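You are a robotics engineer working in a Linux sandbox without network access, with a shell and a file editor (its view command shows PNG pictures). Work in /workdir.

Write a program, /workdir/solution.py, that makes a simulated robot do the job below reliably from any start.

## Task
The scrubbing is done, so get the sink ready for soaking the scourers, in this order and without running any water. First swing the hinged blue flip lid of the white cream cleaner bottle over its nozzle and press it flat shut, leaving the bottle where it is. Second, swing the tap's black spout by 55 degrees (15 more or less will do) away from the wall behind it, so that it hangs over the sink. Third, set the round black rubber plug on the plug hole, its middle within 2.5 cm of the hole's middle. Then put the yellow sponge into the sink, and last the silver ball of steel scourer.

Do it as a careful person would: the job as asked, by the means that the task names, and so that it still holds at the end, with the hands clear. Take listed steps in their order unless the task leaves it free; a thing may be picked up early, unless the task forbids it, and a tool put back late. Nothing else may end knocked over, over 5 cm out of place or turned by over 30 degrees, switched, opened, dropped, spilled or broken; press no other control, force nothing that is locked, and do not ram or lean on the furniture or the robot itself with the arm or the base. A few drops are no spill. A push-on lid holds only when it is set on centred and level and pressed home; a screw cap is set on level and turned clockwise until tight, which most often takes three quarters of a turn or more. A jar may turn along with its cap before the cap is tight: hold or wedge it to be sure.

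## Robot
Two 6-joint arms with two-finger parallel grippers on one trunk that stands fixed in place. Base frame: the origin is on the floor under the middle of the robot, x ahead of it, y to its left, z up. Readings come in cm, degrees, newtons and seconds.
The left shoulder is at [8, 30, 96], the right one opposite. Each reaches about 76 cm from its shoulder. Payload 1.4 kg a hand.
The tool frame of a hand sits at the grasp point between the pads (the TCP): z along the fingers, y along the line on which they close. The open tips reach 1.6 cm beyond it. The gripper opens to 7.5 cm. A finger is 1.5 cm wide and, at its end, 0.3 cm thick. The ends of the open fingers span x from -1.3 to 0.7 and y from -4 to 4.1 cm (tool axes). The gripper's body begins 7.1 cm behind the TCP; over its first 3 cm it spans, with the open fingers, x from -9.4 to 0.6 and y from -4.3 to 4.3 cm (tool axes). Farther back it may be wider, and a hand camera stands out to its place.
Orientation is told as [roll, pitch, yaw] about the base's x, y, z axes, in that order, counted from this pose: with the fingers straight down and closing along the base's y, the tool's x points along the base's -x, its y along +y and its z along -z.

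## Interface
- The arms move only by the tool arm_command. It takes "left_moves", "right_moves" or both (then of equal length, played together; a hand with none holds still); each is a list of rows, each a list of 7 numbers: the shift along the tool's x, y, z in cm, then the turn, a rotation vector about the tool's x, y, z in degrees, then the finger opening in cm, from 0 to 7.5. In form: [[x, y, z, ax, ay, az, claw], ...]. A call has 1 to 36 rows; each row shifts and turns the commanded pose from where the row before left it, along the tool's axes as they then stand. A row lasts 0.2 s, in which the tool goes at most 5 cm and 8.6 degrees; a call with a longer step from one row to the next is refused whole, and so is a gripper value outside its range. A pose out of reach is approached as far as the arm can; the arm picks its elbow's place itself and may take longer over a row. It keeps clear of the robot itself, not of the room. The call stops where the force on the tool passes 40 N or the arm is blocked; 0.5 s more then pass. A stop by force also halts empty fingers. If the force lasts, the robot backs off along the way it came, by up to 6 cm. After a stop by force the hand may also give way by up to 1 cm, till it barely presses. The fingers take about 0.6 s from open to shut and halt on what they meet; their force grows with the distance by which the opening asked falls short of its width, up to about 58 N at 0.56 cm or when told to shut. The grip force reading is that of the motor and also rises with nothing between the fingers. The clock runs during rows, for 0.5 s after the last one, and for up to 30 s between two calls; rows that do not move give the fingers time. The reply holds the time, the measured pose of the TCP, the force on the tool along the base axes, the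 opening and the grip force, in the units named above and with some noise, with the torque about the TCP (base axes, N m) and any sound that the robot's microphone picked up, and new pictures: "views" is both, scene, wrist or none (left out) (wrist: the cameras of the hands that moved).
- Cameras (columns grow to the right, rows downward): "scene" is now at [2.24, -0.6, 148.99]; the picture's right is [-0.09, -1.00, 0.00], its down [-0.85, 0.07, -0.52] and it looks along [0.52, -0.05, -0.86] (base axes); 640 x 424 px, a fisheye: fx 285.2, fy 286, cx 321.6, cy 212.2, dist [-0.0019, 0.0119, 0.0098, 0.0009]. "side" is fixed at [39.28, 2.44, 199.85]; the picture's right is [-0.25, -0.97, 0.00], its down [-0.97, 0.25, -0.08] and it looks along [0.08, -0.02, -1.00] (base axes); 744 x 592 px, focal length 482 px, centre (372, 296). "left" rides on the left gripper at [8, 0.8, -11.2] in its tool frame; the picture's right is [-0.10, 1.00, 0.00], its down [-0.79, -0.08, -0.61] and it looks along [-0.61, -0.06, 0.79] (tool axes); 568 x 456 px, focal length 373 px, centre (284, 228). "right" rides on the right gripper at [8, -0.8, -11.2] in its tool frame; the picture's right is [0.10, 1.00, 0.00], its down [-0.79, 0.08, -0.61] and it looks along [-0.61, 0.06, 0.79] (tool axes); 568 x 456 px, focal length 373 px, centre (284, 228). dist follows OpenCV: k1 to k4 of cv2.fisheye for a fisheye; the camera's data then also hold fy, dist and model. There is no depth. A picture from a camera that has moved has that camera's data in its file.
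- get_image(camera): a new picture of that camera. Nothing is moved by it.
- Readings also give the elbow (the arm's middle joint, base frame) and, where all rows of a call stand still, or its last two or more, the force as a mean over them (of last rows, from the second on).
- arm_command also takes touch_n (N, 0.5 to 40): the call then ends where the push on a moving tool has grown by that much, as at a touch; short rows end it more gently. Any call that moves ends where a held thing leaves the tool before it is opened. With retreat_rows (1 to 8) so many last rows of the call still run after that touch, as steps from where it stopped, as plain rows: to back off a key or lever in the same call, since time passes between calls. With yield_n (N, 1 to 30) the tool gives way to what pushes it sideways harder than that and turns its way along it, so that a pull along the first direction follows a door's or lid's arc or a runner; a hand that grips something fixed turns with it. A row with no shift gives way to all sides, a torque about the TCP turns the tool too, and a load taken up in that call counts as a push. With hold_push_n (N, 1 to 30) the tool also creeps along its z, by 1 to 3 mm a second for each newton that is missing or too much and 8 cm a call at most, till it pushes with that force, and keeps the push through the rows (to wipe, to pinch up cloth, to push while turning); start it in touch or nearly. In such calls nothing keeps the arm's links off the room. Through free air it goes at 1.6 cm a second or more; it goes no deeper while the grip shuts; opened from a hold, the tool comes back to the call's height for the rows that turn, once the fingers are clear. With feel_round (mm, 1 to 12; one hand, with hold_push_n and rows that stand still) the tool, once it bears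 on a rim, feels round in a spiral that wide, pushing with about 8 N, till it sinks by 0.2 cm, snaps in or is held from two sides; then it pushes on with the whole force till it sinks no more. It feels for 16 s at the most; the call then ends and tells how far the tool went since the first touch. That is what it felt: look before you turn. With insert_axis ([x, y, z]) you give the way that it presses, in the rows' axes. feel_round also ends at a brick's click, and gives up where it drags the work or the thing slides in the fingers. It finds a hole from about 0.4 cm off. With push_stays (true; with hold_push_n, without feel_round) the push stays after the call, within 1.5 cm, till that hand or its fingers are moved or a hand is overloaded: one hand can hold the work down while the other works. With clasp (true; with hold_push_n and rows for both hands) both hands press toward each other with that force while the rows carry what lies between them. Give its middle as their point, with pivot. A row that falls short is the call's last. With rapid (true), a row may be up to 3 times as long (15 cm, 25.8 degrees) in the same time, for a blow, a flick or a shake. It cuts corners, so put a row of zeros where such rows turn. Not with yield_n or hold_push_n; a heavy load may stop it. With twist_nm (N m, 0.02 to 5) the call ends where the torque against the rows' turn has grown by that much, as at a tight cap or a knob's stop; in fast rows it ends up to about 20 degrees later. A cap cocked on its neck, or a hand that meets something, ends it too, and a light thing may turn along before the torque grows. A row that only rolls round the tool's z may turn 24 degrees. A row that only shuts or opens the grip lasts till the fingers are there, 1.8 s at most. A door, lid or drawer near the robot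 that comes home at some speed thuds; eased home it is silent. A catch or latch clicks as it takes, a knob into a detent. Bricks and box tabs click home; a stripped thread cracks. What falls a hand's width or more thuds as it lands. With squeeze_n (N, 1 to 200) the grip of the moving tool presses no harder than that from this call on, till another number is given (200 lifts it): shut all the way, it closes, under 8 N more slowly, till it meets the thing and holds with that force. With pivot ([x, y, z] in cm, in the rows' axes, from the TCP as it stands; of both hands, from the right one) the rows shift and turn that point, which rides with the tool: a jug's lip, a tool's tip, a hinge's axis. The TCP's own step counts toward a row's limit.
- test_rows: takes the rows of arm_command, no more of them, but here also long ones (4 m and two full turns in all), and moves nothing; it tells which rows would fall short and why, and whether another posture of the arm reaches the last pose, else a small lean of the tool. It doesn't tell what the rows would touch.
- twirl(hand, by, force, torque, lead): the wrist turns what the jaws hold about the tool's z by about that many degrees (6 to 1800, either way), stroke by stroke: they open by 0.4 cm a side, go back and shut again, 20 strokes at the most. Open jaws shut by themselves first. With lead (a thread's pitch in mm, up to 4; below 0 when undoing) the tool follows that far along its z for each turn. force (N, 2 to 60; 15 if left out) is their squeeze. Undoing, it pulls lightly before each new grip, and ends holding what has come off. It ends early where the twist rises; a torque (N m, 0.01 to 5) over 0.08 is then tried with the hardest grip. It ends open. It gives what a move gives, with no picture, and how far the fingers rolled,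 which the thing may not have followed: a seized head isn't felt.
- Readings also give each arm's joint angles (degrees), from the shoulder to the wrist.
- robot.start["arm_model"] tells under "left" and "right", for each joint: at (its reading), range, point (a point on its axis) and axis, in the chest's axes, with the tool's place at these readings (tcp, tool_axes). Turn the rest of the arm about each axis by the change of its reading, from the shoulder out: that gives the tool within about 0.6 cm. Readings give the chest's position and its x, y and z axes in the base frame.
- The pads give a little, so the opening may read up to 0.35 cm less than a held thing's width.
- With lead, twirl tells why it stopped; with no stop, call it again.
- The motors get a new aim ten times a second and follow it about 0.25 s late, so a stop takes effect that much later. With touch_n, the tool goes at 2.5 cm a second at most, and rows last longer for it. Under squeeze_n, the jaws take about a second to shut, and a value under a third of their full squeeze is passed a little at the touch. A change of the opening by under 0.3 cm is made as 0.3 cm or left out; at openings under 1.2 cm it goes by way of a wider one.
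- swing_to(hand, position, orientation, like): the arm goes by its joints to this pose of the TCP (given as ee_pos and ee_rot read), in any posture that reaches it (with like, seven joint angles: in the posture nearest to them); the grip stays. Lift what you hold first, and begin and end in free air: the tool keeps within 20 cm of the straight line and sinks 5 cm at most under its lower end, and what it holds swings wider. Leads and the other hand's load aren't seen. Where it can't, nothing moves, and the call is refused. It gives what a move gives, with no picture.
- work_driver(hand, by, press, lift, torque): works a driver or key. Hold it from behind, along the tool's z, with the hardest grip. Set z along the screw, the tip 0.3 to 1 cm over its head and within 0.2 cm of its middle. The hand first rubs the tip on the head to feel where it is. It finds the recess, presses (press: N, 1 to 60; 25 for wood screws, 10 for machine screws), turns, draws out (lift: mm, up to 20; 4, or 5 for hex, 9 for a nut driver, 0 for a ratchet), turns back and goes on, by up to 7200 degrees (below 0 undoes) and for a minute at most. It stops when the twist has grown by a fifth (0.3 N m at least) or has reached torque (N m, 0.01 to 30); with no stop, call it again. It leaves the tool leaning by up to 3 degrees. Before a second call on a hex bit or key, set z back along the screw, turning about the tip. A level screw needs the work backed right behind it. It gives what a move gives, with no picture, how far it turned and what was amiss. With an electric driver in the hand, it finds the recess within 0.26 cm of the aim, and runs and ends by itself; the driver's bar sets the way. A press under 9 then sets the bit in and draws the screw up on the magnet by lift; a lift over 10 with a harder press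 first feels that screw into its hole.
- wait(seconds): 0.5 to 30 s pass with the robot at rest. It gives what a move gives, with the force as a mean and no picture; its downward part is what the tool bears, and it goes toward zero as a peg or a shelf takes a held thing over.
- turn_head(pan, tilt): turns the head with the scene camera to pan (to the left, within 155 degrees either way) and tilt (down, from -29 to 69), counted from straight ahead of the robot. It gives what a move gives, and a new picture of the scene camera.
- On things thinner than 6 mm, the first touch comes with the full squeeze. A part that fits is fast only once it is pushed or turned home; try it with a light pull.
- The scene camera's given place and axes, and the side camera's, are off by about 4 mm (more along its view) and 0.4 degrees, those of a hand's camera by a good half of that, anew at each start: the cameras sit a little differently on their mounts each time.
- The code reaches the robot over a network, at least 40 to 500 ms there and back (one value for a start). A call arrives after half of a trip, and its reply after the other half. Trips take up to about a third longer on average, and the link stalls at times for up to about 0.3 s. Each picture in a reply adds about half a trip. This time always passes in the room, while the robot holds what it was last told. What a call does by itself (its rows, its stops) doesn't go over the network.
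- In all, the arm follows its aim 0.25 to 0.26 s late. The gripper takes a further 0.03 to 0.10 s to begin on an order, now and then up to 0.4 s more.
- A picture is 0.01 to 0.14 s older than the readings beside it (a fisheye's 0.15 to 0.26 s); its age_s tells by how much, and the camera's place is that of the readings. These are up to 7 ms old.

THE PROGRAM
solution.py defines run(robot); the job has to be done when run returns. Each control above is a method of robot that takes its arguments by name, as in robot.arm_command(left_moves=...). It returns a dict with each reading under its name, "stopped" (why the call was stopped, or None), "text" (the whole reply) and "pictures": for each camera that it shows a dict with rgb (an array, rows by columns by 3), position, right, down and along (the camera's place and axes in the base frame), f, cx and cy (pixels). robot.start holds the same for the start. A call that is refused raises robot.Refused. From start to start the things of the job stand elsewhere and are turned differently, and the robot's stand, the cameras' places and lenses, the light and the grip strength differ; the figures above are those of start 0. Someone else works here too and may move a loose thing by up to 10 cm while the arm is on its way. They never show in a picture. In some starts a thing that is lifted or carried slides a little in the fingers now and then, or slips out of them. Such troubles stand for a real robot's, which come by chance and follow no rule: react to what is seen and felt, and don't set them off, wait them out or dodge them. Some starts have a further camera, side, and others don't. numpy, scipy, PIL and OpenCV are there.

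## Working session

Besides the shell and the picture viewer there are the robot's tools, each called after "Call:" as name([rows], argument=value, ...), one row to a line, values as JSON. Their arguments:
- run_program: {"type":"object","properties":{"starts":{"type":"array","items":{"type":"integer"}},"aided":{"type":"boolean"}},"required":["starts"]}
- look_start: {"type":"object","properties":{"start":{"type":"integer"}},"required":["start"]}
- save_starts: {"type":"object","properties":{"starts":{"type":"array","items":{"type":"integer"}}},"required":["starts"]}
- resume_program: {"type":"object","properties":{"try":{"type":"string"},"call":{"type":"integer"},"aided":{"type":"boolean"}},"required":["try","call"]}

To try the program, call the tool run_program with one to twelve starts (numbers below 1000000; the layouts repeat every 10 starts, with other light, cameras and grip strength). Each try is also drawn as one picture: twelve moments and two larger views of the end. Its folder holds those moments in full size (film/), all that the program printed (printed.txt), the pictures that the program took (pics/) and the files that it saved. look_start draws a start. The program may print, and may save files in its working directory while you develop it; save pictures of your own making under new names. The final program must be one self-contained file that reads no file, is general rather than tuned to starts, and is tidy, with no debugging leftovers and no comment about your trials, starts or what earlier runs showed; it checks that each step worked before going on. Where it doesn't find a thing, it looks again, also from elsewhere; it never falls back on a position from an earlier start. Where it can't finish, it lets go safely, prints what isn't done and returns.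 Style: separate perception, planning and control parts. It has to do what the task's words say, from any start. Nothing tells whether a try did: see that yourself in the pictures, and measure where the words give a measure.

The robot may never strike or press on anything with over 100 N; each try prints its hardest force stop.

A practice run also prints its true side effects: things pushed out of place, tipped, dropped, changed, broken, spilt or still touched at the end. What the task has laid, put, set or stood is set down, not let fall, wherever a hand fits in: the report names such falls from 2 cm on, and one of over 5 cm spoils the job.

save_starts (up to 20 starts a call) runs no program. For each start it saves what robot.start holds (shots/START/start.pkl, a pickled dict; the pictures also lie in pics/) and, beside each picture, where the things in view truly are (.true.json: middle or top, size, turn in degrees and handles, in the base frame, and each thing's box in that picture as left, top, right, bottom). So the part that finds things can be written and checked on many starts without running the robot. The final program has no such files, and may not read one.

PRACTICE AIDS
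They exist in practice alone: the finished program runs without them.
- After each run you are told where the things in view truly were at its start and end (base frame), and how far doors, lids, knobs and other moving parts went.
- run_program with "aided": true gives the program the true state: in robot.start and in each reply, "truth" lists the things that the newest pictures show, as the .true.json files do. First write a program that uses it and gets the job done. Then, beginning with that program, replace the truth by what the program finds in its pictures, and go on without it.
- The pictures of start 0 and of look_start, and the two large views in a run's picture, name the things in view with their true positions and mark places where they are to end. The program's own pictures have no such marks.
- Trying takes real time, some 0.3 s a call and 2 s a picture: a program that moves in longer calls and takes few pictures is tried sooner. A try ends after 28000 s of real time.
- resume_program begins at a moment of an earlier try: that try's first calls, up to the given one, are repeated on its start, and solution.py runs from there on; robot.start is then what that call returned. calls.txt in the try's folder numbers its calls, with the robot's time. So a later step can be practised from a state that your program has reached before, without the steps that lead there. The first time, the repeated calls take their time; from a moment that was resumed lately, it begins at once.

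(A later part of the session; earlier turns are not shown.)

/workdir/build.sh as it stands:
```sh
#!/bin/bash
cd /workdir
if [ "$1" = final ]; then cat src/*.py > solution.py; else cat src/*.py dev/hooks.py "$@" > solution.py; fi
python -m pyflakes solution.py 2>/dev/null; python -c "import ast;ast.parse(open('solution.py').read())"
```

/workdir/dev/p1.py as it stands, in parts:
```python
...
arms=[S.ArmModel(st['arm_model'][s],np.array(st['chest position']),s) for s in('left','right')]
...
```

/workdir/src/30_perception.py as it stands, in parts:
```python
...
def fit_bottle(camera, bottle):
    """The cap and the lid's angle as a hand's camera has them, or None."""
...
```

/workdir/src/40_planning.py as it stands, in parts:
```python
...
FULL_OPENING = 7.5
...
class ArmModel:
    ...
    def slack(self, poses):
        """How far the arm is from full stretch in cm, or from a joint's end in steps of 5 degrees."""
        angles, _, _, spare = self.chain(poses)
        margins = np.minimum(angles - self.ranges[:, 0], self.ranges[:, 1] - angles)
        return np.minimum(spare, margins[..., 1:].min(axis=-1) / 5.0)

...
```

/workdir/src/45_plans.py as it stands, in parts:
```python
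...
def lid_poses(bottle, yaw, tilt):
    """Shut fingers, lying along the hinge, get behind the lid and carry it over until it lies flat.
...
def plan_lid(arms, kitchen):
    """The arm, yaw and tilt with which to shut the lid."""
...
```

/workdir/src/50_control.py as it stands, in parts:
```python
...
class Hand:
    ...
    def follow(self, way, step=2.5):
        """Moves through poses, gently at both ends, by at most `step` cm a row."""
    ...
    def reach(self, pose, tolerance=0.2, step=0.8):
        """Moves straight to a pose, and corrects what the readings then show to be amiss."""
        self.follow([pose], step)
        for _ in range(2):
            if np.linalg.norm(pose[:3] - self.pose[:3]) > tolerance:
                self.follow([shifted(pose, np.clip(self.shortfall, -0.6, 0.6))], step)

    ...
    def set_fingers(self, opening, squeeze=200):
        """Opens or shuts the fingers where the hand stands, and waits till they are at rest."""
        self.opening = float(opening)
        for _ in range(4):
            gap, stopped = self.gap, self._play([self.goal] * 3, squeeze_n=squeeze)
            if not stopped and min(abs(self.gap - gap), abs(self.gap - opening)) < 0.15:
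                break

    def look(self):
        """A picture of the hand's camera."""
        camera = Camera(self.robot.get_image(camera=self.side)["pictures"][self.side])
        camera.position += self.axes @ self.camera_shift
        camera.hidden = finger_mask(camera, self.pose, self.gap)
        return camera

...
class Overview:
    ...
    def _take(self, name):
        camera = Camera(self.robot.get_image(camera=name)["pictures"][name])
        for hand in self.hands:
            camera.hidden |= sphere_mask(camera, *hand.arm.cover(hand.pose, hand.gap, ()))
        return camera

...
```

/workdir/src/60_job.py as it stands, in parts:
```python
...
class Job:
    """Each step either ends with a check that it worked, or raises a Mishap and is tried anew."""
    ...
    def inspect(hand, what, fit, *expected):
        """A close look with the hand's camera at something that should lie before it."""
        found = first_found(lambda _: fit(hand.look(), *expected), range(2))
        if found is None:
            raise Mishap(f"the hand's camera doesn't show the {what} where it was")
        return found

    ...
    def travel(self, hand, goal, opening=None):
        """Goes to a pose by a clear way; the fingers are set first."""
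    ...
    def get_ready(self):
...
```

```bash
cd /workdir && grep EMPTY runs/015_*/printed.txt; sed -n 1,75p runs/015_start9/printed.txt | cut -c1-190; python dev/fits.py 015_start9 fit_bottle,find_bottle 0,100
```

```text
runs/015_start1/printed.txt:EMPTY 10 0.0
runs/015_start1/printed.txt:EMPTY 14 0.0
runs/015_start1/printed.txt:EMPTY 25 0.0
runs/015_start3/printed.txt:EMPTY 10 0.0
runs/015_start3/printed.txt:EMPTY 14 0.0
runs/015_start3/printed.txt:EMPTY 25 0.0
runs/015_start9/printed.txt:EMPTY 10 0.0
runs/015_start9/printed.txt:EMPTY 14 0.0
runs/015_start9/printed.txt:EMPTY 25 0.0
[0] left [37.49 40.68 88.84  0.4  -0.7 ] short  gap 7.5 grip 0.1 F [0.2, 0.3, 1.3]  
[0] right [ 39.49 -30.1   88.56  -0.    -0.4 ] short  gap 7.5 grip 0.1 F [-0.5, -1.1, 0.5]  
  [0] find_spout -> [83.3  -0.93  0.  ] yaw -93.2 q=[0.68]
  [0] find_unit -> [ 61.89 -18.09  71.9 ] yaw 0.6 spout [83.3  -0.93  0.  ] yaw -93.2 q=[0.68]
  [0] find_bottle -> [ 46.28  26.57 106.6 ] yaw 4 angle 120.0 q=[0.94, 0.76]
  [0] find_plug -> [49.08  9.67 86.  ] yaw 0 q=[]
  [0] find_sponge -> [63.56 13.85 86.4 ] yaw -1 q=[0.92, 0.92]
  [0] find_scourer -> [41.83 14.99 86.  ] yaw 0 q=[]
[12] left [ 32.14  42.03 108.12  24.51  60.3 ] short [ 0.14  0.23 -0.12] gap 7.5 grip 0.0 F [1.9, 1.2, 3.4]  
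[17] right [ 34.57 -34.1  108.42  -8.09  60.7 ] short [ 0.15  0.06 -0.42] gap 7.5 grip 0.0 F [1.0, 0.7, 0.5]  
  [17] find_spout -> [83.39 -0.96  0.  ] yaw -94.0 q=[0.68]
  [17] find_unit -> [ 61.65 -18.55  71.9 ] yaw -1.1 spout [83.39 -0.96  0.  ] yaw -94.0 q=[0.68]
  [17] find_bottle -> [ 46.33  26.55 106.6 ] yaw 4 angle 120.0 q=[0.93, 0.74]
  [17] find_plug -> [49.07  9.59 86.  ] yaw 0 q=[]
  [17] find_sponge -> [63.62 13.85 86.4 ] yaw -1 q=[0.9, 0.9]
  [17] find_scourer -> [41.97 15.12 86.  ] yaw 0 q=[]
[21] left [ 32.13  42.03 108.09  24.51  60.3 ] short [ 0.15  0.23 -0.09] gap 7.5 grip 0.0 F [0.6, 1.1, 1.3]  
  [21] fit_fingers -> [-0.35 -0.14  0.23] q=[0.88, 0.73]
[22] right [ 34.57 -34.11 108.45  -8.19  60.7 ] short [ 0.15  0.07 -0.45] gap 7.5 grip 0.0 F [1.2, 1.2, 0.0]  
  [22] fit_fingers -> [ 0.06 -0.06 -0.13] q=[0.78, 0.68]
[28] right [ 34.62 -34.29 108.62  -8.59  61.1 ] short [ 0.1   0.25 -0.62] gap 0.0 grip 8.2 F [-0.6, -0.3, -0.9]  
[30] right [ 34.63 -34.26 108.63  -8.49  61.2 ] short [ 0.09  0.22 -0.63] gap 0.0 grip 7.5 F [0.3, -1.7, -1.1]  
EMPTY 10 0.0
[32] right [ 34.63 -34.24 108.64  -8.48  61.2 ] short [ 0.09  0.2  -0.64] gap 2.51 grip 0.1 F [-0.4, -1.2, -1.9]  
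[35] right [ 34.64 -34.21 108.67  -8.4   61.2 ] short [ 0.08  0.17 -0.67] gap 0.0 grip 32.5 F [-0.3, -0.2, -1.6]  
[37] right [ 34.64 -34.21 108.68  -8.4   61.2 ] short [ 0.08  0.17 -0.68] gap 0.0 grip 32.8 F [0.1, 0.3, -0.9]  
EMPTY 14 0.0
[38] right [ 34.64 -34.22 108.69  -8.5   61.2 ] short [ 0.08  0.18 -0.69] gap 2.51 grip 0.1 F [-0.8, 0.3, -0.7]  
[40] right [ 34.65 -34.17 108.7   -8.24  61.2 ] short [ 0.07  0.13 -0.7 ] gap 0.0 grip 43.0 F [-1.1, 0.5, -1.1]  
[42] right [ 34.65 -34.18 108.71  -8.24  61.3 ] short [ 0.07  0.14 -0.71] gap 0.0 grip 43.4 F [-0.1, 1.5, -0.9]  
EMPTY 25 0.0
[44] right [ 34.65 -34.16 108.72  -8.24  61.3 ] short [ 0.07  0.12 -0.72] gap 2.51 grip 0.0 F [-0.7, 0.1, -2.1]  
  [44] find_bottle -> [ 46.36  26.6  106.6 ] yaw 3 angle 120.0 q=[0.93, 0.74]
  [44] plan_lid -> ('right', np.float64(52.864898770697096), 96) q=[]
[47] right [ 34.66 -34.17 108.73  -8.16  61.3 ] short [ 0.06  0.13 -0.73] gap 7.47 grip 0.1 F [0.3, 0.2, 0.9]  
[54] right [ 43.08  20.26 107.34  52.61  95.8 ] short [-0.27  0.13 -0.02] gap 7.47 grip 0.1 F [-3.4, -5.6, -0.3]  
  [54] fit_bottle -> [ 47.46  26.97 105.25] yaw 1 angle 122.5 q=[1.99, 0.95]
[58] right [ 43.1   20.32 107.44  52.71  96.2 ] short [-0.29  0.07 -0.12] gap 0.0 grip 38.9 F [-1.7, -3.7, -0.5]  
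[60] right [ 51.52  22.56 108.02  52.58  95.99] short [-0.13  0.23 -0.23] gap 0.0 grip 38.2 F [-6.3, -6.2, -1.3]  
  [60] fit_bottle -> [ 47.44  26.48 105.71] yaw 4 angle 119.4 q=[2.0, 0.96]
[65] right [ 54.31  26.49 109.22  53.09  96.4 ] short [-0.05  0.13 -0.33] gap 0.0 grip 38.7 F [-7.8, -9.3, -2.1]  
[65] right [ 54.4   26.53 109.14  52.69  96.8 ] short [-0.19  0.22 -0.58] gap 0.0 grip 38.6 F [-8.6, -10.8, 0.0]  
[66] right [ 54.4   26.5  109.21  52.59  96.9 ] short [-0.33  0.34 -0.91] gap 0.0 grip 38.4 F [0.8, 0.3, 1.2]  
[71] right [ 46.95  26.19 107.48  53.32  95.58] short [-0.05 -0.05  0.33] gap 0.0 grip 38.7 F [4.4, 5.1, 0.0]  ['heard: thud, thud, click']
[73] right [ 44.    22.24 110.16  53.41  95.69] short [-0.1  -0.06  0.13] gap 0.0 grip 38.5 F [4.1, 5.0, -0.1]  
[75] right [ 44.    20.32 106.25  52.7   95.8 ] short [-0.1  -0.02  0.18] gap 0.0 grip 38.3 F [1.7, 4.6, -0.1]  
[76] right [ 44.    20.29 106.22  52.6   95.8 ] short [-0.1   0.01  0.21] gap 7.47 grip 0.1 F [1.2, 1.8, 0.4]  
  [76] fit_bottle -> None q=[-0.0, -278.57]
  [76] fit_bottle -> None q=[-0.0, -377.16]
Starting the step anew: the hand's camera doesn't show the cap where it was
[86] right [ 34.55 -34.12 108.29  -8.16  60.5 ] short [ 0.17  0.08 -0.29] gap 7.47 grip 0.1 F [0.6, 2.7, -1.8]  
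  [86] find_bottle -> None q=[0.3]
  [86] find_bottle -> None q=[0.42]
  [86] find_bottle -> None q=[0.34]
  [86] find_bottle -> None q=[0.35]
  [86] plan_lookout -> [ 45.85 -20.72  95.51  13.11   5.  ] q=[]
[96] right [ 45.66 -20.77  95.75  12.89   4.8 ] short [ 0.19  0.05 -0.24] gap 7.47 grip 0.1 F [1.1, -0.6, 1.4]  
  [96] find_bottle -> None q=[-0.01]
  [96] plan_lookout -> [ 32.85   1.47 104.37  28.28  25.  ] q=[]
[100] right [ 32.73   1.37 104.25  28.58  24.5 ] short [0.12 0.1  0.12] gap 7.47 grip 0.0 F [-2.4, -3.4, -2.6]  
  [100] find_bottle -> None q=[0.24]
  [100] plan_lookout -> None q=[]
Starting the step anew: the cleaner is in none of the pictures
[106] right [ 34.69 -34.07 108.22  -8.37  60.4 ] short [ 0.03  0.03 -0.22] gap 7.47 grip 0.0 F [1.3, -0.6, 2.1]  
  [106] find_bottle -> None q=[0.39]
  [106] find_bottle -> None q=[0.42]
  [106] find_bottle -> None q=[0.33]
  [106] find_bottle -> None q=[0.36]
  [106] plan_lookout -> [ 45.85 -20.72  95.51  13.11   5.  ] q=[]
[119] right [ 45.71 -20.82  95.58  12.68   5.  ] short [ 0.14  0.1  -0.07] gap 7.47 grip 0.0 F [-11.5, -3.4, -4.3]  
  [119] find_bottle -> None q=[-0.16]
  [119] plan_lookout -> [ 32.85   1.47 104.37  28.28  25.  ] q=[]
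[123] right [ 32.61   1.34 104.37  28.46  24.7 ] short [0.24 0.13 0.  ] gap 7.47 grip 0.2 F [1.1, -0.9, 0.2]  
  [123] find_bottle -> None q=[0.25]
  [123] plan_lookout -> None q=[]
```

View /workdir/tmp/m.png

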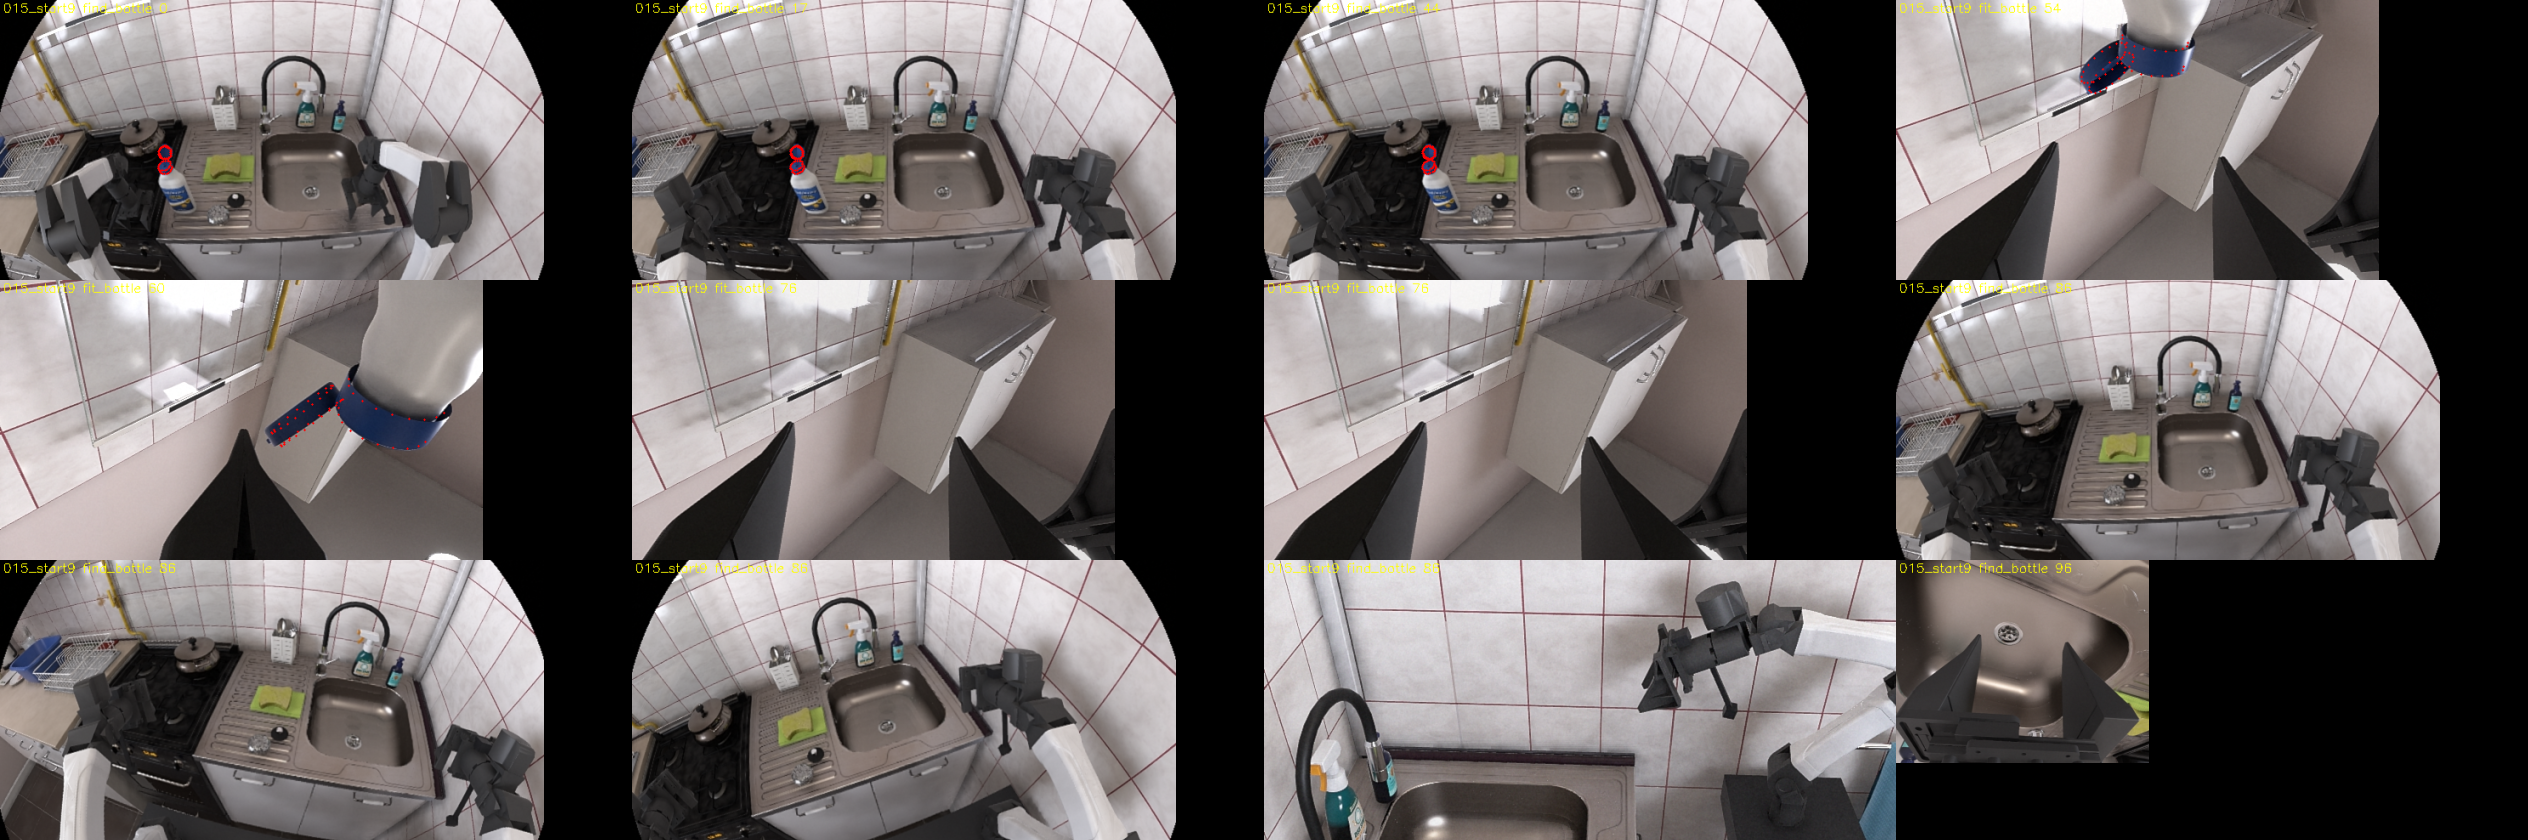

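```bash
cd /workdir && ls runs/015_start9/film; sed -n 1,40p runs/015_start9/calls.txt | cut -c1-160; grep -n "plan_lid" -A22 runs/015_start3/printed.txt | cut -c1-170;  grep -n "plan_lid" -A22 runs/015_start1/printed.txt | cut -c1-170
```

```text
00_0s.png
01_35s.png
02_86s.png
03_100s.png
04_130s.png
05_153s.png
06_189s.png
07_209s.png
08_215s.png
09_232s.png
10_249s.png
11_265s.png
1 1.4 s turn_head
2 2.6 s wait
3 2.7 s get_image
4 3.7 s get_image
5 12.3 s arm_command
6 16.9 s arm_command
7 17.1 s get_image
8 17.7 s get_image
9 20.6 s arm_command
10 20.7 s get_image
11 22.1 s arm_command
12 22.2 s get_image
13 28.4 s arm_command
14 30.5 s wait
15 32.0 s arm_command
16 34.6 s arm_command
17 36.7 s wait
18 38.1 s arm_command
19 40.2 s arm_command
20 42.3 s wait
21 43.7 s arm_command
22 43.8 s get_image
23 47.4 s arm_command
24 54.0 s arm_command
25 54.2 s get_image
26 58.0 s arm_command
27 60.3 s arm_command
28 60.4 s get_image
29 64.6 s arm_command
30 65.4 s arm_command
31 66.2 s arm_command
32 70.7 s arm_command
33 73.1 s arm_command
34 74.7 s arm_command
35 76.5 s arm_command
36 76.7 s get_image
37 78.3 s get_image
38 85.9 s arm_command
39 86.0 s get_image
40 87.5 s turn_head
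34:  [42] plan_lid -> ('right', np.float64(81.86852121030245), 82) q=[]
35-[45] right [ 34.65 -34.09 108.49  -8.09  61.1 ] short [ 0.08  0.05 -0.49] gap 7.51 grip 0.2 F [-0.8, -1.1, -0.8]  
36-[51] right [ 46.23   8.35 109.51  81.53  82.42] short [-0.2   0.09 -0.37] gap 7.51 grip 0.1 F [-8.6, -3.7, -3.5]  
37-  [51] fit_bottle -> [ 45.89  16.27 108.4 ] yaw -3 angle 119.7 q=[1.99, 0.83]
38-[54] right [ 46.2    8.32 109.44  81.52  82.21] short [-0.17  0.12 -0.3 ] gap 0.0 grip 45.6 F [-2.9, -1.7, -0.4]  
39-[56] right [ 52.25  10.52 112.32  81.41  82.  ] short [-0.05  0.06 -0.06] gap 0.0 grip 44.9 F [-11.0, -6.2, -4.9]  
40-  [56] fit_bottle -> [ 45.87  16.46 108.11] yaw 3 angle 113.6 q=[2.0, 0.79]
41-[61] right [ 52.5   16.49 111.83  82.04  82.12] short [ 0.18 -0.02 -0.36] gap 0.0 grip 45.7 F [-7.9, -5.5, -4.0]  
42-[61] right [ 52.93  16.36 111.18  81.82  81.8 ] short [-0.07  0.09 -0.08] gap 0.0 grip 44.6 F [-9.3, -6.0, -3.9]  
43-[62] right [ 52.64  16.59 110.75  81.94  81.23] short [-0.04 -0.02  0.64] gap 0.0 grip 44.9 F [12.2, 7.5, 4.2]  
44-[67] right [ 45.62  16.16 110.45  81.96  82.55] short [-0.1  -0.11 -0.24] gap 0.0 grip 45.0 F [6.5, 4.0, 2.0]  ['heard: click']
45-[69] right [ 44.98  11.15 113.83  81.38  81.9 ] short [-0.16 -0.    0.07] gap 0.0 grip 45.4 F [4.6, 4.7, 3.1]  
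46-[71] right [ 46.11   8.75 110.64  81.38  82.  ] short [-0.15  0.04  0.01] gap 0.0 grip 45.4 F [3.9, 3.5, 2.6]  
47-[72] right [ 46.02   8.71 110.6   81.49  82.1 ] short [-0.06  0.08  0.05] gap 7.44 grip 0.0 F [3.3, 2.5, 1.7]  
48-  [72] fit_bottle -> [ 46.03  16.8  108.48] yaw 0 angle 3.4 q=[1.4, 0.92]
49-[79] right [ 34.82 -33.95 107.79  -8.17  59.8 ] short [-0.09 -0.09  0.21] gap 7.44 grip 0.1 F [1.2, 1.7, 3.8]  
50-  [79] find_spout -> [ 82.69 -11.09   0.  ] yaw -95.2 q=[0.66]
51-  [79] plan_spout -> ('right', -2.0685068434027367, 92) q=[]
52-[81] right [ 34.88 -33.95 107.67  -8.26  59.5 ] short [-0.15 -0.09  0.33] gap 6.03 grip 0.0 F [-0.1, 1.6, -0.2]  
53-[86] right [ 73.72 -32.35 102.08  -2.59  92.28] short [-0.   -0.1  -0.32] gap 6.03 grip 0.0 F [-11.0, 1.2, 0.1]  
54-  [86] fit_nozzle -> [ 80.43 -32.93 103.71] q=[0.73, 0.71]
55-[88] right [ 76.87 -32.92 104.36  -2.2   92.29] short [ 0.06  0.11 -0.28] gap 6.03 grip 0.0 F [-11.9, 1.5, 0.1]  
56-[89] right [ 76.92 -32.6  104.14  -2.2   92.19] short [ 0.07 -0.1  -0.33] gap 6.03 grip 0.2 F [0.8, -0.7, 0.8]  
36:  [52] plan_lid -> ('right', np.float64(79.36078504495754), 96) q=[]
37-[55] right [ 34.58 -34.09 108.66  -8.02  61.2 ] short [ 0.14  0.03 -0.66] gap 7.5 grip 0.0 F [-0.9, -0.4, -0.5]  
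38-[62] right [ 40.86  19.39 107.4   79.18  95.99] short [ 0.09 -0.09 -0.08] gap 7.5 grip 0.1 F [-3.5, -3.5, 1.6]  
39-  [62] fit_bottle -> [ 41.22  26.22 106.41] yaw 2 angle 123.1 q=[2.0, 0.94]
40-[66] right [ 40.9   19.44 107.5   79.29  96.4 ] short [ 0.05 -0.14 -0.18] gap 0.0 grip 38.6 F [-2.3, -2.1, 1.2]  
41-[68] right [ 47.51  21.21 109.08  78.98  96.19] short [-0.1   0.04 -0.15] gap 0.0 grip 38.9 F [-8.6, -8.0, -1.3]  
42-  [68] fit_bottle -> [ 41.26  25.83 106.81] yaw 6 angle 115.5 q=[2.0, 0.92]
43-[72] right [ 47.81  26.23 110.35  79.8   96.2 ] short [ 0.28 -0.07 -0.24] gap 0.0 grip 38.3 F [-5.9, -7.1, -1.4]  
44-[73] right [ 48.27  26.17 110.28  79.49  96.4 ] short [ 0.1  -0.08 -0.41] gap 0.0 grip 38.7 F [-4.0, -3.2, 0.9]  
45-[74] right [ 48.02  26.29 109.46  79.6   95.7 ] short [ 0.17 -0.21  0.24] gap 0.0 grip 38.4 F [5.9, 5.0, 0.5]  
46-[79] right [ 40.75  25.62 108.73  79.71  95.6 ] short [ 0.14 -0.21  0.18] gap 0.0 grip 38.8 F [3.6, 3.8, 1.1]  ['heard: click']
47-[81] right [ 40.21  20.56 111.18  78.79  95.7 ] short [-0.24 -0.04  0.2 ] gap 0.0 grip 38.8 F [4.2, 4.9, 0.6]  
48-[83] right [ 41.13  18.28 107.53  78.88  95.79] short [-0.13 -0.05 -0.01] gap 0.0 grip 38.4 F [-0.5, 0.9, 2.1]  
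49-[85] right [ 41.12  18.3  107.38  79.08  95.99] short [-0.12 -0.07  0.14] gap 7.5 grip 0.2 F [0.6, 0.4, 1.2]  
50-  [85] fit_bottle -> [ 41.64  26.93 106.9 ] yaw -3 angle 0.0 q=[1.53, 0.86]
51-[94] right [ 34.77 -34.18 107.77  -8.37  59.8 ] short [-0.05  0.12  0.23] gap 7.5 grip 0.1 F [0.1, -0.1, 2.1]  
52-  [94] find_spout -> [79.78 -0.83  0.  ] yaw -97.5 q=[0.71]
53-  [94] plan_spout -> ('right', 6.172407596983356, 92) q=[]
54-[96] right [ 34.83 -34.16 107.64  -8.27  59.4 ] short [-0.11  0.1   0.36] gap 6.0 grip 0.1 F [-0.3, 0.2, 1.2]  
55-[101] right [ 69.93 -22.92 102.06   6.2   92.4 ] short [ 0.07 -0.18 -0.3 ] gap 6.0 grip 0.0 F [-8.8, -0.9, 0.6]  
56-  [101] fit_nozzle -> [ 76.95 -22.66 101.42] q=[0.75, 0.65]
57-[104] right [ 73.39 -23.16 102.14   5.9   92.2 ] short [ 0.08  0.12 -0.34] gap 6.0 grip 0.1 F [-6.5, -0.1, 0.3]  
58-[104] right [ 73.52 -22.76 101.83   6.3   92.3 ] short [ 0.04 -0.16 -0.37] gap 6.0 grip 0.1 F [-10.6, -1.0, 0.2]  
```

View /workdir/runs/015_start9/film.png

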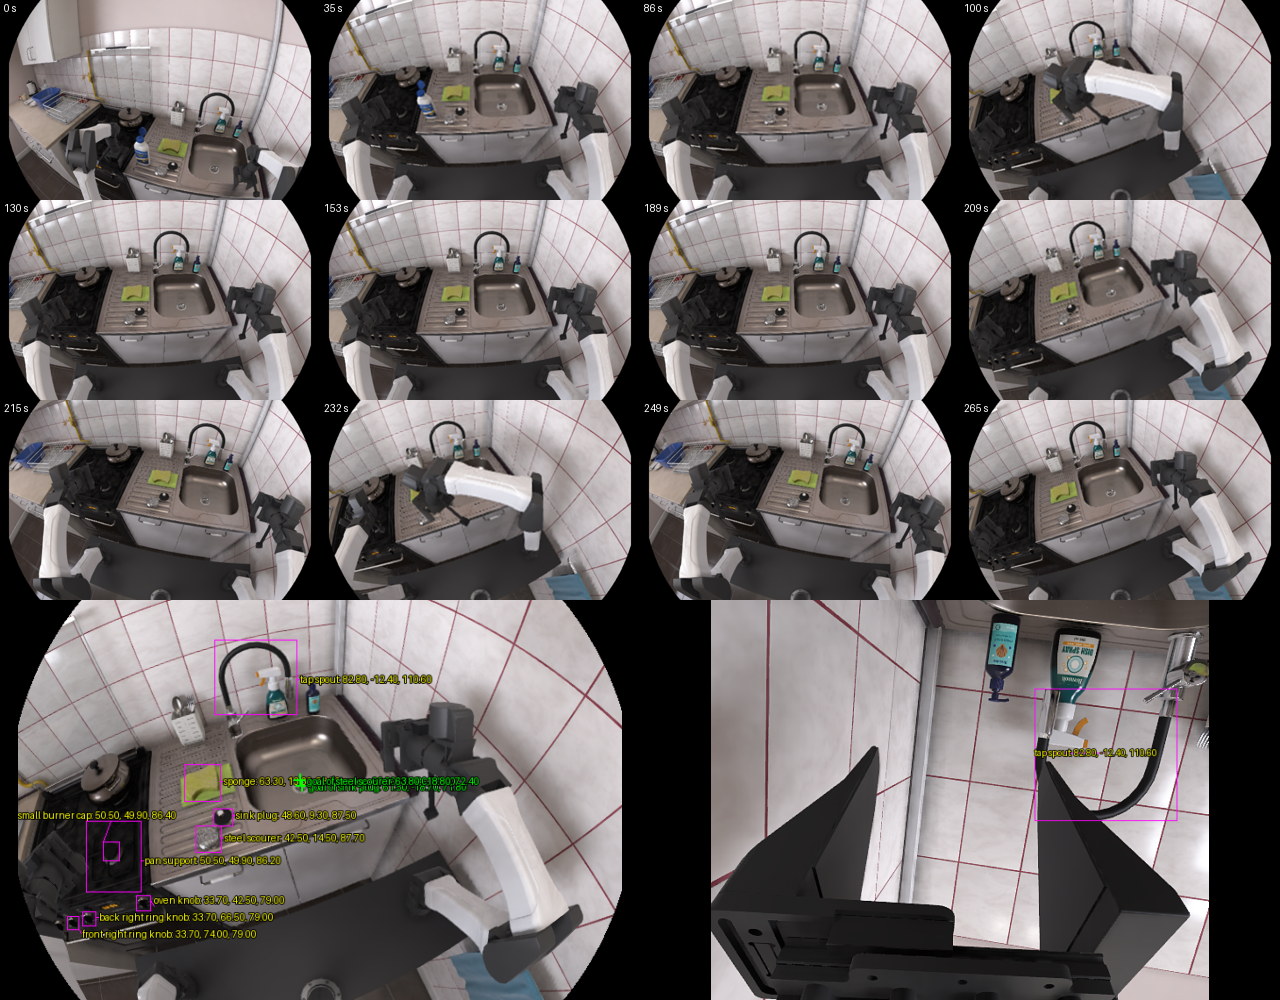

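```bash
cd /workdir && cat > dev/p2.py <<'EOF'
import sys; sys.path.insert(0,'dev')
from p1 import *
print(arms[0].ranges, arms[0].upper, arms[0].fore, arms[0].link, arms[0].wrist_in_tool, arms[0].shoulder, arms[0].foot)
for xy in [(46.5,26.5),(41.5,16.5)]:
  for arm in arms:
    print(xy,arm.side); yaws=range(-120,121,15); print('    ',' '.join(f'{y:4d}' for y in yaws))
    for tilt in range(0,121,10):
        P=np.array([[[xy[0]+dx,xy[1],z,y,tilt] for dx,z in((7,109.5),(-0.5,108),(0,111))] for y in yaws],float)
        print(f'{tilt:4d}',' '.join(f'{v:4.0f}' if v>-0.5 else '   .' for v in arm.slack(P).min(1)))
EOF
python dev/p2.py
```

```text
[[-148.  173.]
 [ -88.  118.]
 [   2.  175.]
 [ -88.   88.]
 [   2.  178.]
 [-118.  118.]] 26.401475337563998 25.221078486060033 7.403281497732165 [ -4.41  -0.   -16.63] [ 2. 96.] [ 5.99 30.    0.  ]
(46.5, 26.5) left
     -120 -105  -90  -75  -60  -45  -30  -15    0   15   30   45   60   75   90  105  120
   0    .    .    .    .    .    .    .    .    .    .    .    .    .    .    .    .    .
  10    .    .    .    .    .    .    .    .    .    .    .    .    .    .    .    .    .
  20    .    .    .    .    .    .    .    .    .    .    .    .    .    .    .    .    .
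  30    .    .    .    .    .    .    .    .    .    .    .    .    .    .    .    .    .
  40    .    .    .    .    .    1    2    3    3    3    1    .    .    .    .    .    .
  50    .    .    .    .    1    4    6    7    7    7    5    2    .    .    .    .    .
  60    .    .    .    .    3    7   10   11   12   11    9    5   -0    .    .    .    .
  70    .    .    .    .    5    7   11   10   10   11    8    5    2    .    .    .    .
  80    .    .    .    .    3    6    9    8    8    9    7    4    2    .    .    .    .
  90    .    .    .    .    2    5    7    6    6    7    7    3   -0    .    .    .    .
 100    .    .    .    .    .    3    5    5    5    5    4    0    .    .    .    .    .
 110    .    .    .    .    .    .   -0    1    1    0    .    .    .    .    .    .    .
 120    .    .    .    .    .    .    .    .    .    .    .    .    .    .    .    .    .
(46.5, 26.5) right
     -120 -105  -90  -75  -60  -45  -30  -15    0   15   30   45   60   75   90  105  120
   0    .    .    .    .    .    .    .    .    .    .    .    .    .    .    .    .    .
  10    .    .    .    .    .    .    .    .    .    .    .    .    .    .    .    .    .
  20    .    .    .    .    .    .    .    .    .    .    .    .    .    .    .    .    .
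  30    .    .    .    .    .    .    .    .    .    .    .    .    .    .    .    .    .
  40    .    .    .    .    .    .    .    .    .    .    .    .    .    .    .    .    .
  50    .    .    .    .    .    .    .    .    .    .    .    .    .    .    .    .    .
  60    .    .    .    .    .    .    .    .    .    .    .    .    .    .    .    .    .
  70    .    .    .    .    .    .    .    .    .    .    .    .    .    .    .    .    .
  80    .    .    .    .    .    .    .    .    .    .    .    .    .    .    .    .    .
  90    .    .    .    .    .    .    .    .    .    .    .    1    0    .    .    .    .
 100    .    .    .    .    .    .    .    .    .    .    1    2    2    0    .    .    .
 110    .    .    .    .    .    .    .    .    .    .    2    3    3    1    .    .    .
 120    .    .    .    .    .    .    .    .    .    .    1    2    2    0    .    .    .
(41.5, 16.5) left
     -120 -105  -90  -75  -60  -45  -30  -15    0   15   30   45   60   75   90  105  120
   0    .    .    .    .    .    .    .    .    .    .    .    .    .    .    .    .    .
  10    .    .    .    .    .    .    .    .    .    .    .    .    .    .    .    .    .
  20    .    .    .    .    .    .    .    .    .    .    .    .    .    .    .    .    .
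  30    .    .    .    .    .    0    1    1    1    .    .    .    .    .    .    .    .
  40    .    .    .    .    2    4    5    5    5    4    1    .    .    .    .    .    .
  50    .    .    .    2    6    8    9    9    8    6    3    .    .    .    .    .    .
  60    .    .    .    4    9   11   12   12   11    9    6   -0    .    .    .    .    .
  70    .    .    .    5    7   10   10   10   10    8    5    0    .    .    .    .    .
  80    .    .    .    3    6    8    7    7    8    7    3    0    .    .    .    .    .
  90    .    .    .    2    5    6    5    5    6    6    2    .    .    .    .    .    .
 100    .    .    .    .    3    4    4    4    4    4    .    .    .    .    .    .    .
 110    .    .    .    .    .   -0    2    2    0    .    .    .    .    .    .    .    .
 120    .    .    .    .    .    .    .    .    .    .    .    .    .    .    .    .    .
(41.5, 16.5) right
     -120 -105  -90  -75  -60  -45  -30  -15    0   15   30   45   60   75   90  105  120
   0    .    .    .    .    .    .    .    .    .    .    .    .    .    .    .    .    .
  10    .    .    .    .    .    .    .    .    .    .    .    .    .    .    .    .    .
  20    .    .    .    .    .    .    .    .    .    .    .    .    .    .    .    .    .
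  30    .    .    .    .    .    .    .    .    .    .    .    .    .    .    .    .    .
  40    .    .    .    .    .    .    .    .    .    .    .    .    .    .    .    .    .
  50    .    .    .    .    .    .    .    .    .    .    .    .    .    .    .    .    .
  60    .    .    .    .    .    .    .    .    .    .    .    0   -0    .    .    .    .
  70    .    .    .    .    .    .    .    .    .    1    3    4    4    2    .    .    .
  80    .    .    .    .    .    .    .    .    1    5    7    8    7    5    3    .    .
  90    .    .    .    .    .    .    .    1    4    7   10   11   10    8    5    2    .
 100    .    .    .    .    .    .    .    0    4    7    7    7    7    7    7    3    .
 110    .    .    .    .    .    .    .    .    0    2    3    3    3    3    2    0    .
 120    .    .    .    .    .    .    .    .    .    .    .   -0   -0   -0    .    .    .
```

```bash
cd /workdir && cat > dev/r5.py <<'EOF'


def _run(robot):
    job = Job(robot); job.get_ready(); K = job.kitchen
    bottle = K.bottle
    plan = plan_lid(job.arms, K)
    hand, stance = job.hands[plan[0]], plan[1:]
    job.travel(hand, lid_poses(bottle, *stance)["view"], FULL_OPENING)
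    bottle = job.inspect(hand, "cap", fit_bottle, bottle)
    hand.set_fingers(0.0)
    hand.follow([lid_poses(bottle, *stance)["beside"]], 1.5)
    bottle = job.inspect(hand, "cap", fit_bottle, bottle)
    poses = lid_poses(bottle, *stance)
    hand.reach(poses["behind"])
    b = bottle
    for p in [poses["behind"], (poses["behind"] + poses["sweep"][0]) / 2] + poses["sweep"]:
        hand.follow([p], 0.5)
        r = fit_bottle(hand.look(), b); b = r or b
        job.overview._take("scene")
EOF
./build.sh dev/r5.py
```

```text
(no output)
```

Call:
run_program(starts=[9,1])

```text
start 9: the program ran to its end; ended at 68 s after 51 calls; force stops 0; side effects: none; picture: runs/016_start9/film.png
truly, at the start (base frame, cm): cream cleaner flip lid middle [49.8, 26.5, 108.2], turned to 120.0 degrees (shut 0.0, open 150.0); tap spout middle [82.8, -12.4, 110.6], turned to 55.0 degrees (shut -100.0, open 60.0); sink plug middle [48.6, 9.3, 87.5], turned -105.0 degrees; plug hole top [61.5, -18.7, 71.8], turned -90.0 degrees; sponge middle [63.3, 13.6, 88.0]; sink top [63.8, -18.8, 72.4], turned -90.0 degrees; steel scourer middle [42.5, 14.5, 87.7]; oven knob middle [33.7, 42.5, 79.0], turned to 0.0 degrees (shut 0.0, open 240.0); pan support middle [50.5, 49.9, 86.2], turned -90.0 degrees; cream cleaner middle [46.5, 26.5, 96.3], turned -90.0 degrees; sponge cloth middle [63.1, 12.6, 86.5], its own corners [[57.5, 21.7, 86.2], [56.9, 3.8, 86.2], [57.7, 4.0, 86.6], [58.3, 21.8, 86.6]], 53% lying open; belly pot middle [76.0, 49.9, 92.7], turned -138.0 degrees; pan support middle [76.0, 49.9, 86.2], turned -90.0 degrees; pot lid middle [76.0, 49.9, 99.5], turned -90.0 degrees; right sink cupboard door middle [37.3, -24.8, 46.4], turned to 0.0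 degrees (shut 0.0, open 88.0)
truly, at the end (base frame, cm): cream cleaner flip lid middle [46.5, 26.5, 107.3], turned to 7.3 degrees (shut 0.0, open 150.0); tap spout middle [82.8, -12.4, 110.6], turned to 55.0 degrees (shut -100.0, open 60.0); sink plug middle [48.6, 9.3, 87.5], turned -105.0 degrees; plug hole top [61.5, -18.7, 71.8], turned -90.0 degrees; sponge middle [63.3, 13.6, 88.0]; sink top [63.8, -18.8, 72.4], turned -90.0 degrees; steel scourer middle [42.5, 14.5, 87.7]; cream cleaner middle [46.5, 26.5, 96.3], turned -90.0 degrees; oven knob middle [33.7, 42.5, 79.0], turned to 0.0 degrees (shut 0.0, open 240.0); small burner cap middle [50.5, 49.9, 86.4], turned -90.0 degrees; pan support middle [50.5, 49.9, 86.2], turned -90.0 degrees; sponge cloth middle [63.1, 12.6, 86.5], its own corners [[57.5, 21.7, 86.2], [56.9, 3.8, 86.2], [57.7, 4.0, 86.6], [58.3, 21.8, 86.6]], 53% lying open; back right ring knob middle [33.7, 66.5, 79.0], turned to 0.0 degrees (shut 0.0, open 160.0); pot lid middle [76.0, 49.9, 99.5], turned -90.0 degrees; belly pot middle [76.0, 49.9, 92.7], turned -138.0 degrees; front right ring knob middle [33.7, 74.0, 79.0], turned to 0.0 degrees (shut 0.0, open 160.0)
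truly, parts that move: cream cleaner flip lid turns from 0 (shut) to 150 (open) degrees: 120 at the start, 7.3 to 120 on the way, 7.3 at the end; tap spout turns from -100 (shut) to 60 (open) degrees: 55 at the start, 55 to 55 on the way, 55 at the end; oven knob turns from 0 (shut) to 240 (open) degrees: 0 at the start, 0 to 0 on the way, 0 at the end; right sink cupboard door turns from 0 (shut) to 88 (open) degrees: 0 at the start, 0 to 0 on the way, 0 at the end; back right ring knob turns from 0 (shut) to 160 (open) degrees: 0 at the start, 0 to 0 on the way, 0 at the end; front right ring knob turns from 0 (shut) to 160 (open) degrees: 0 at the start, 0 to 0 on the way, 0 at the end; tap heat knob turns from 0 (shut) to 95 (open) degrees: -0 at the start, -0 to -0 on the way, -0 at the end
  27.02 105.25] yaw 1 angle 121.6 q=[1.99, 0.95]
[30] right [ 43.61  19.85 107.53  61.8   96.3 ] short [ 0.08 -0.19 -0.21] gap 0.0 grip 38.4 F [-3.1, -3.7, -0.4]  
[32] right [ 52.31  22.29 107.97  61.18  96.29] short [-0.21  0.1  -0.15] gap 0.0 grip 38.6 F [-9.9, -8.1, -1.6]  
  [32] fit_bottle -> [ 47.34  26.75 105.97] yaw 2 angle 119.9 q=[2.0, 0.94]
[36] right [ 54.13  26.69 109.29  61.7   95.9 ] short [ 0.11 -0.01 -0.16] gap 0.0 grip 38.4 F [-10.0, -11.3, -1.8]  
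[37] right [ 54.12  26.69 109.33  61.7   95.9 ] short [ 0.12 -0.01 -0.2 ] gap 0.0 grip 38.2 F [-5.2, -6.1, -1.3]  
  [37] fit_bottle -> [ 47.01  26.48 106.  ] yaw 4 angle 113.0 q=[2.0, 0.9]
[40] right [ 53.26  26.46 108.89  61.2   95.9 ] short [-0.42  0.16  0.24] gap 0.0 grip 38.2 F [7.8, 6.8, 0.7]  
  [40] fit_bottle -> [ 46.94  26.5  106.  ] yaw 2 angle 105.6 q=[2.0, 0.94]
[43] right [ 51.86  26.37 109.06  61.1   96.1 ] short [-0.42  0.2   0.07] gap 0.0 grip 38.2 F [3.2, 3.0, -0.3]  
  [43] fit_bottle -> [ 46.94  26.57 105.88] yaw 4 angle 75.7 q=[2.0, 0.89]
[46] right [ 51.22  26.49 109.32  61.5   96.1 ] short [-0.33  0.06  0.26] gap 0.0 grip 38.6 F [5.9, 6.0, 0.5]  
  [46] fit_bottle -> [ 46.95  26.45 105.79] yaw 1 angle 58.4 q=[2.0, 0.87]
[49] right [ 50.45  26.53 109.46  61.71  95.7 ] short [-0.2  -0.01  0.42] gap 0.0 grip 38.1 F [7.7, 6.5, 1.0]  
  [49] fit_bottle -> [ 46.98  26.46 105.74] yaw 5 angle 49.2 q=[2.0, 0.9]
[52] right [ 49.67  26.56 109.54  61.81  95.49] short [-0.12 -0.06  0.45] gap 0.0 grip 38.6 F [3.6, 3.6, 0.2]  
  [52] fit_bottle -> [ 46.97  26.44 105.7 ] yaw 8 angle 45.0 q=[2.0, 0.94]
[55] right [ 48.95  26.52 109.54  61.81  95.59] short [-0.11 -0.05  0.39] gap 0.0 grip 38.0 F [5.4, 5.8, 1.1]  
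  [55] fit_bottle -> [ 46.98  26.5  105.66] yaw 8 angle 41.0 q=[2.0, 0.95]
[58] right [ 48.31  26.53 109.32  61.91  95.79] short [-0.13 -0.09  0.36] gap 0.0 grip 38.1 F [5.4, 6.4, 0.6]  
  [58] fit_bottle -> [ 47.03  26.58 105.69] yaw 10 angle 33.7 q=[2.0, 0.93]
[61] right [ 47.75  26.47 108.92  61.81  95.69] short [-0.15 -0.05  0.35] gap 0.0 grip 37.7 F [5.5, 5.5, 0.7]  
  [61] fit_bottle -> [ 47.05  26.64 105.7 ] yaw 8 angle 25.2 q=[2.0, 0.9]
[64] right [ 47.23  26.51 108.49  61.81  95.69] short [-0.08 -0.11  0.23] gap 0.0 grip 38.5 F [5.9, 5.7, 0.9]  
  [64] fit_bottle -> [ 47.09  26.67 105.82] yaw 6 angle 15.3 q=[1.94, 0.88]
[67] right [ 46.99  26.47 107.98  61.91  95.79] short [-0.14 -0.08  0.09] gap 0.0 grip 38.1 F [4.4, 4.7, 1.7]  
  [67] fit_bottle -> None q=[1.98, 0.75]

start 1: the program ran to its end; ended at 82 s after 58 calls; force stops 0; side effects: none; picture: runs/016_start1/film.png
truly, at the start (base frame, cm): cream cleaner flip lid middle [44.8, 26.5, 108.2], turned to 120.0 degrees (shut 0.0, open 150.0); tap spout middle [77.8, -12.4, 110.6], turned to 55.0 degrees (shut -100.0, open 60.0); sink plug middle [46.9, 17.3, 87.5], turned -20.0 degrees; plug hole top [56.5, -18.7, 71.8], turned -90.0 degrees; sponge middle [58.3, 13.6, 88.0]; sink top [58.8, -18.8, 72.4], turned -90.0 degrees; steel scourer middle [37.5, 14.5, 87.7]; small burner cap middle [45.5, 49.9, 86.4], turned -90.0 degrees; pan support middle [45.5, 49.9, 86.2], turned -90.0 degrees; oven knob middle [28.7, 42.5, 79.0], turned to 0.0 degrees (shut 0.0, open 240.0); cream cleaner middle [41.5, 26.5, 96.3], turned -90.0 degrees; pan support middle [71.0, 49.9, 86.2], turned -90.0 degrees; belly pot middle [71.0, 49.9, 92.7], turned -138.0 degrees; sponge cloth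 middle [58.1, 12.6, 86.5], its own corners [[52.5, 21.7, 86.2], [51.9, 3.8, 86.2], [52.7, 4.0, 86.6], [53.3, 21.8, 86.6]], 53% lying open; pot lid middle [71.0, 49.9, 99.5], turned -90.0 degrees; hand soap bottle middle [79.9, -32.6, 92.1], turned -90.0 degrees
truly, at the end (base frame, cm): cream cleaner flip lid middle [41.5, 26.5, 107.0], turned to -0.0 degrees (shut 0.0, open 150.0); tap spout middle [77.8, -12.4, 110.6], turned to 55.0 degrees (shut -100.0, open 60.0); sink plug middle [46.9, 17.3, 87.5], turned -20.0 degrees; plug hole top [56.5, -18.7, 71.8], turned -90.0 degrees; sponge middle [58.3, 13.6, 88.0]; sink top [58.8, -18.8, 72.4], turned -90.0 degrees; steel scourer middle [37.5, 14.5, 87.7]; cream cleaner middle [41.5, 26.5, 96.3], turned -90.0 degrees; small burner cap middle [45.5, 49.9, 86.4], turned -90.0 degrees; pan support middle [45.5, 49.9, 86.2], turned -90.0 degrees; oven knob middle [28.7, 42.5, 79.0], turned to 0.0 degrees (shut 0.0, open 240.0); sponge cloth middle [58.1, 12.6, 86.5], its own corners [[52.5, 21.7, 86.2], [51.9, 3.8, 86.2], [52.7, 4.0, 86.6], [53.3, 21.8, 86.6]], 53% lying open; back right ring knob middle [28.7, 66.5, 79.0], turned to 0.0 degrees (shut 0.0, open 160.0); pot lid middle [71.0, 49.9, 99.5], turned -90.0 degrees; belly pot middle [71.0, 49.9, 92.7], turned -138.0 degrees; front right ring knob middle [28.7, 74.0, 79.0], turned to 0.0 degrees (shut 0.0, open 160.0)
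truly, parts that move: cream cleaner flip lid turns from 0 (shut) to 150 (open) degrees: 120 at the start, -0 to 120 on the way, -0 at the end; tap spout turns from -100 (shut) to 60 (open) degrees: 55 at the start, 55 to 55 on the way, 55 at the end; oven knob turns from 0 (shut) to 240 (open) degrees: 0 at the start, 0 to 0 on the way, 0 at the end; hand soap pump slides from 0 (shut) to 11 (open) mm: -0 at the start, -0 to -0 on the way, -0 at the end; right sink cupboard door turns from 0 (shut) to 88 (open) degrees: 0 at the start, 0 to 0 on the way, 0 at the end; back right ring knob turns from 0 (shut) to 160 (open) degrees: 0 at the start, 0 to 0 on the way, 0 at the end; front right ring knob turns from 0 (shut) to 160 (open) degrees: 0 at the start, 0 to 0 on the way, 0 at the end; tap heat knob turns from 0 (shut) to 95 (open) degrees: -0 at the start, -0 to -0 on the way, -0 at the end
5 F [-6.4, -5.9, -1.1]  
  [40] fit_bottle -> [ 41.41  25.69 106.67] yaw 6 angle 113.2 q=[2.0, 0.92]
[43] right [ 47.92  26.08 110.31  77.49  96.  ] short [ 0.22 -0.04 -0.26] gap 0.0 grip 39.1 F [-4.3, -5.3, -0.6]  
[44] right [ 48.35  26.01 110.31  77.27  96.48] short [ 0.   -0.02 -0.52] gap 0.0 grip 39.4 F [-1.9, -2.3, 1.2]  
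[45] right [ 48.02  26.11 109.02  77.31  95.5 ] short [ 0.12 -0.09  0.51] gap 0.0 grip 39.5 F [8.4, 7.8, 0.7]  
[47] right [ 48.06  26.15 109.82  77.31  95.6 ] short [ 0.08 -0.11  0.23] gap 0.0 grip 39.6 F [-5.3, -6.1, -2.3]  
  [47] fit_bottle -> [ 41.42  25.56 106.77] yaw 7 angle 107.3 q=[2.0, 0.91]
[50] right [ 46.96  25.81 109.81  76.8   95.9 ] short [-0.22  0.08  0.24] gap 0.0 grip 40.1 F [5.6, 4.5, -0.2]  
  [50] fit_bottle -> [ 41.29  25.58 106.68] yaw 8 angle 101.6 q=[1.99, 0.93]
[54] right [ 45.49  25.77 109.84  77.2   96.  ] short [-0.14 -0.04  0.21] gap 0.0 grip 39.6 F [3.6, 4.3, -1.0]  
  [54] fit_bottle -> [ 41.23  26.04 106.97] yaw 11 angle 74.2 q=[1.97, 0.83]
[57] right [ 44.75  25.75 110.14  77.41  95.9 ] short [ 0.05 -0.08  0.28] gap 0.0 grip 39.6 F [8.3, 8.8, 0.0]  
  [57] fit_bottle -> [ 41.43  25.63 106.58] yaw 8 angle 58.0 q=[1.99, 0.88]
[60] right [ 44.11  25.77 110.25  77.52  95.59] short [ 0.06 -0.16  0.39] gap 0.0 grip 40.0 F [4.8, 5.6, -0.5]  
  [60] fit_bottle -> [ 41.46  25.54 106.46] yaw 6 angle 49.4 q=[2.0, 0.92]
[64] right [ 43.39  25.75 110.31  77.52  95.59] short [ 0.11 -0.22  0.38] gap 0.0 grip 39.4 F [3.8, 3.2, -0.8]  
  [64] fit_bottle -> [ 41.46  25.57 106.44] yaw 6 angle 43.1 q=[2.0, 0.94]
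[67] right [ 42.76  25.64 110.23  77.62  95.69] short [ 0.09 -0.18  0.35] gap 0.0 grip 39.4 F [4.1, 4.3, -0.1]  
  [67] fit_bottle -> [ 41.48  25.59 106.44] yaw 6 angle 36.3 q=[1.99, 0.94]
[70] right [ 42.11  25.56 109.91  77.62  95.69] short [ 0.12 -0.16  0.41] gap 0.0 grip 39.5 F [5.0, 4.8, 0.0]  
  [70] fit_bottle -> [ 41.46  25.53 106.38] yaw 3 angle 27.1 q=[2.0, 0.92]
[73] right [ 41.48  25.52 109.63  77.62  95.69] short [ 0.23 -0.18  0.28] gap 0.0 grip 39.5 F [4.5, 4.4, 0.3]  
  [73] fit_bottle -> [ 41.46  25.53 106.36] yaw -1 angle 20.5 q=[2.0, 0.91]
[76] right [ 41.14  25.43 109.15  77.62  95.79] short [ 0.15 -0.13  0.24] gap 0.0 grip 39.6 F [3.7, 5.1, -0.9]  
  [76] fit_bottle -> [ 41.47  26.   106.69] yaw -2 angle 17.1 q=[1.99, 0.86]
[80] right [ 40.81  25.42 108.54  77.72  95.69] short [ 0.21 -0.15  0.23] gap 0.0 grip 39.6 F [4.1, 4.3, 0.1]  ['heard: click']
  [80] fit_bottle -> None q=[1.96, 0.75]
```

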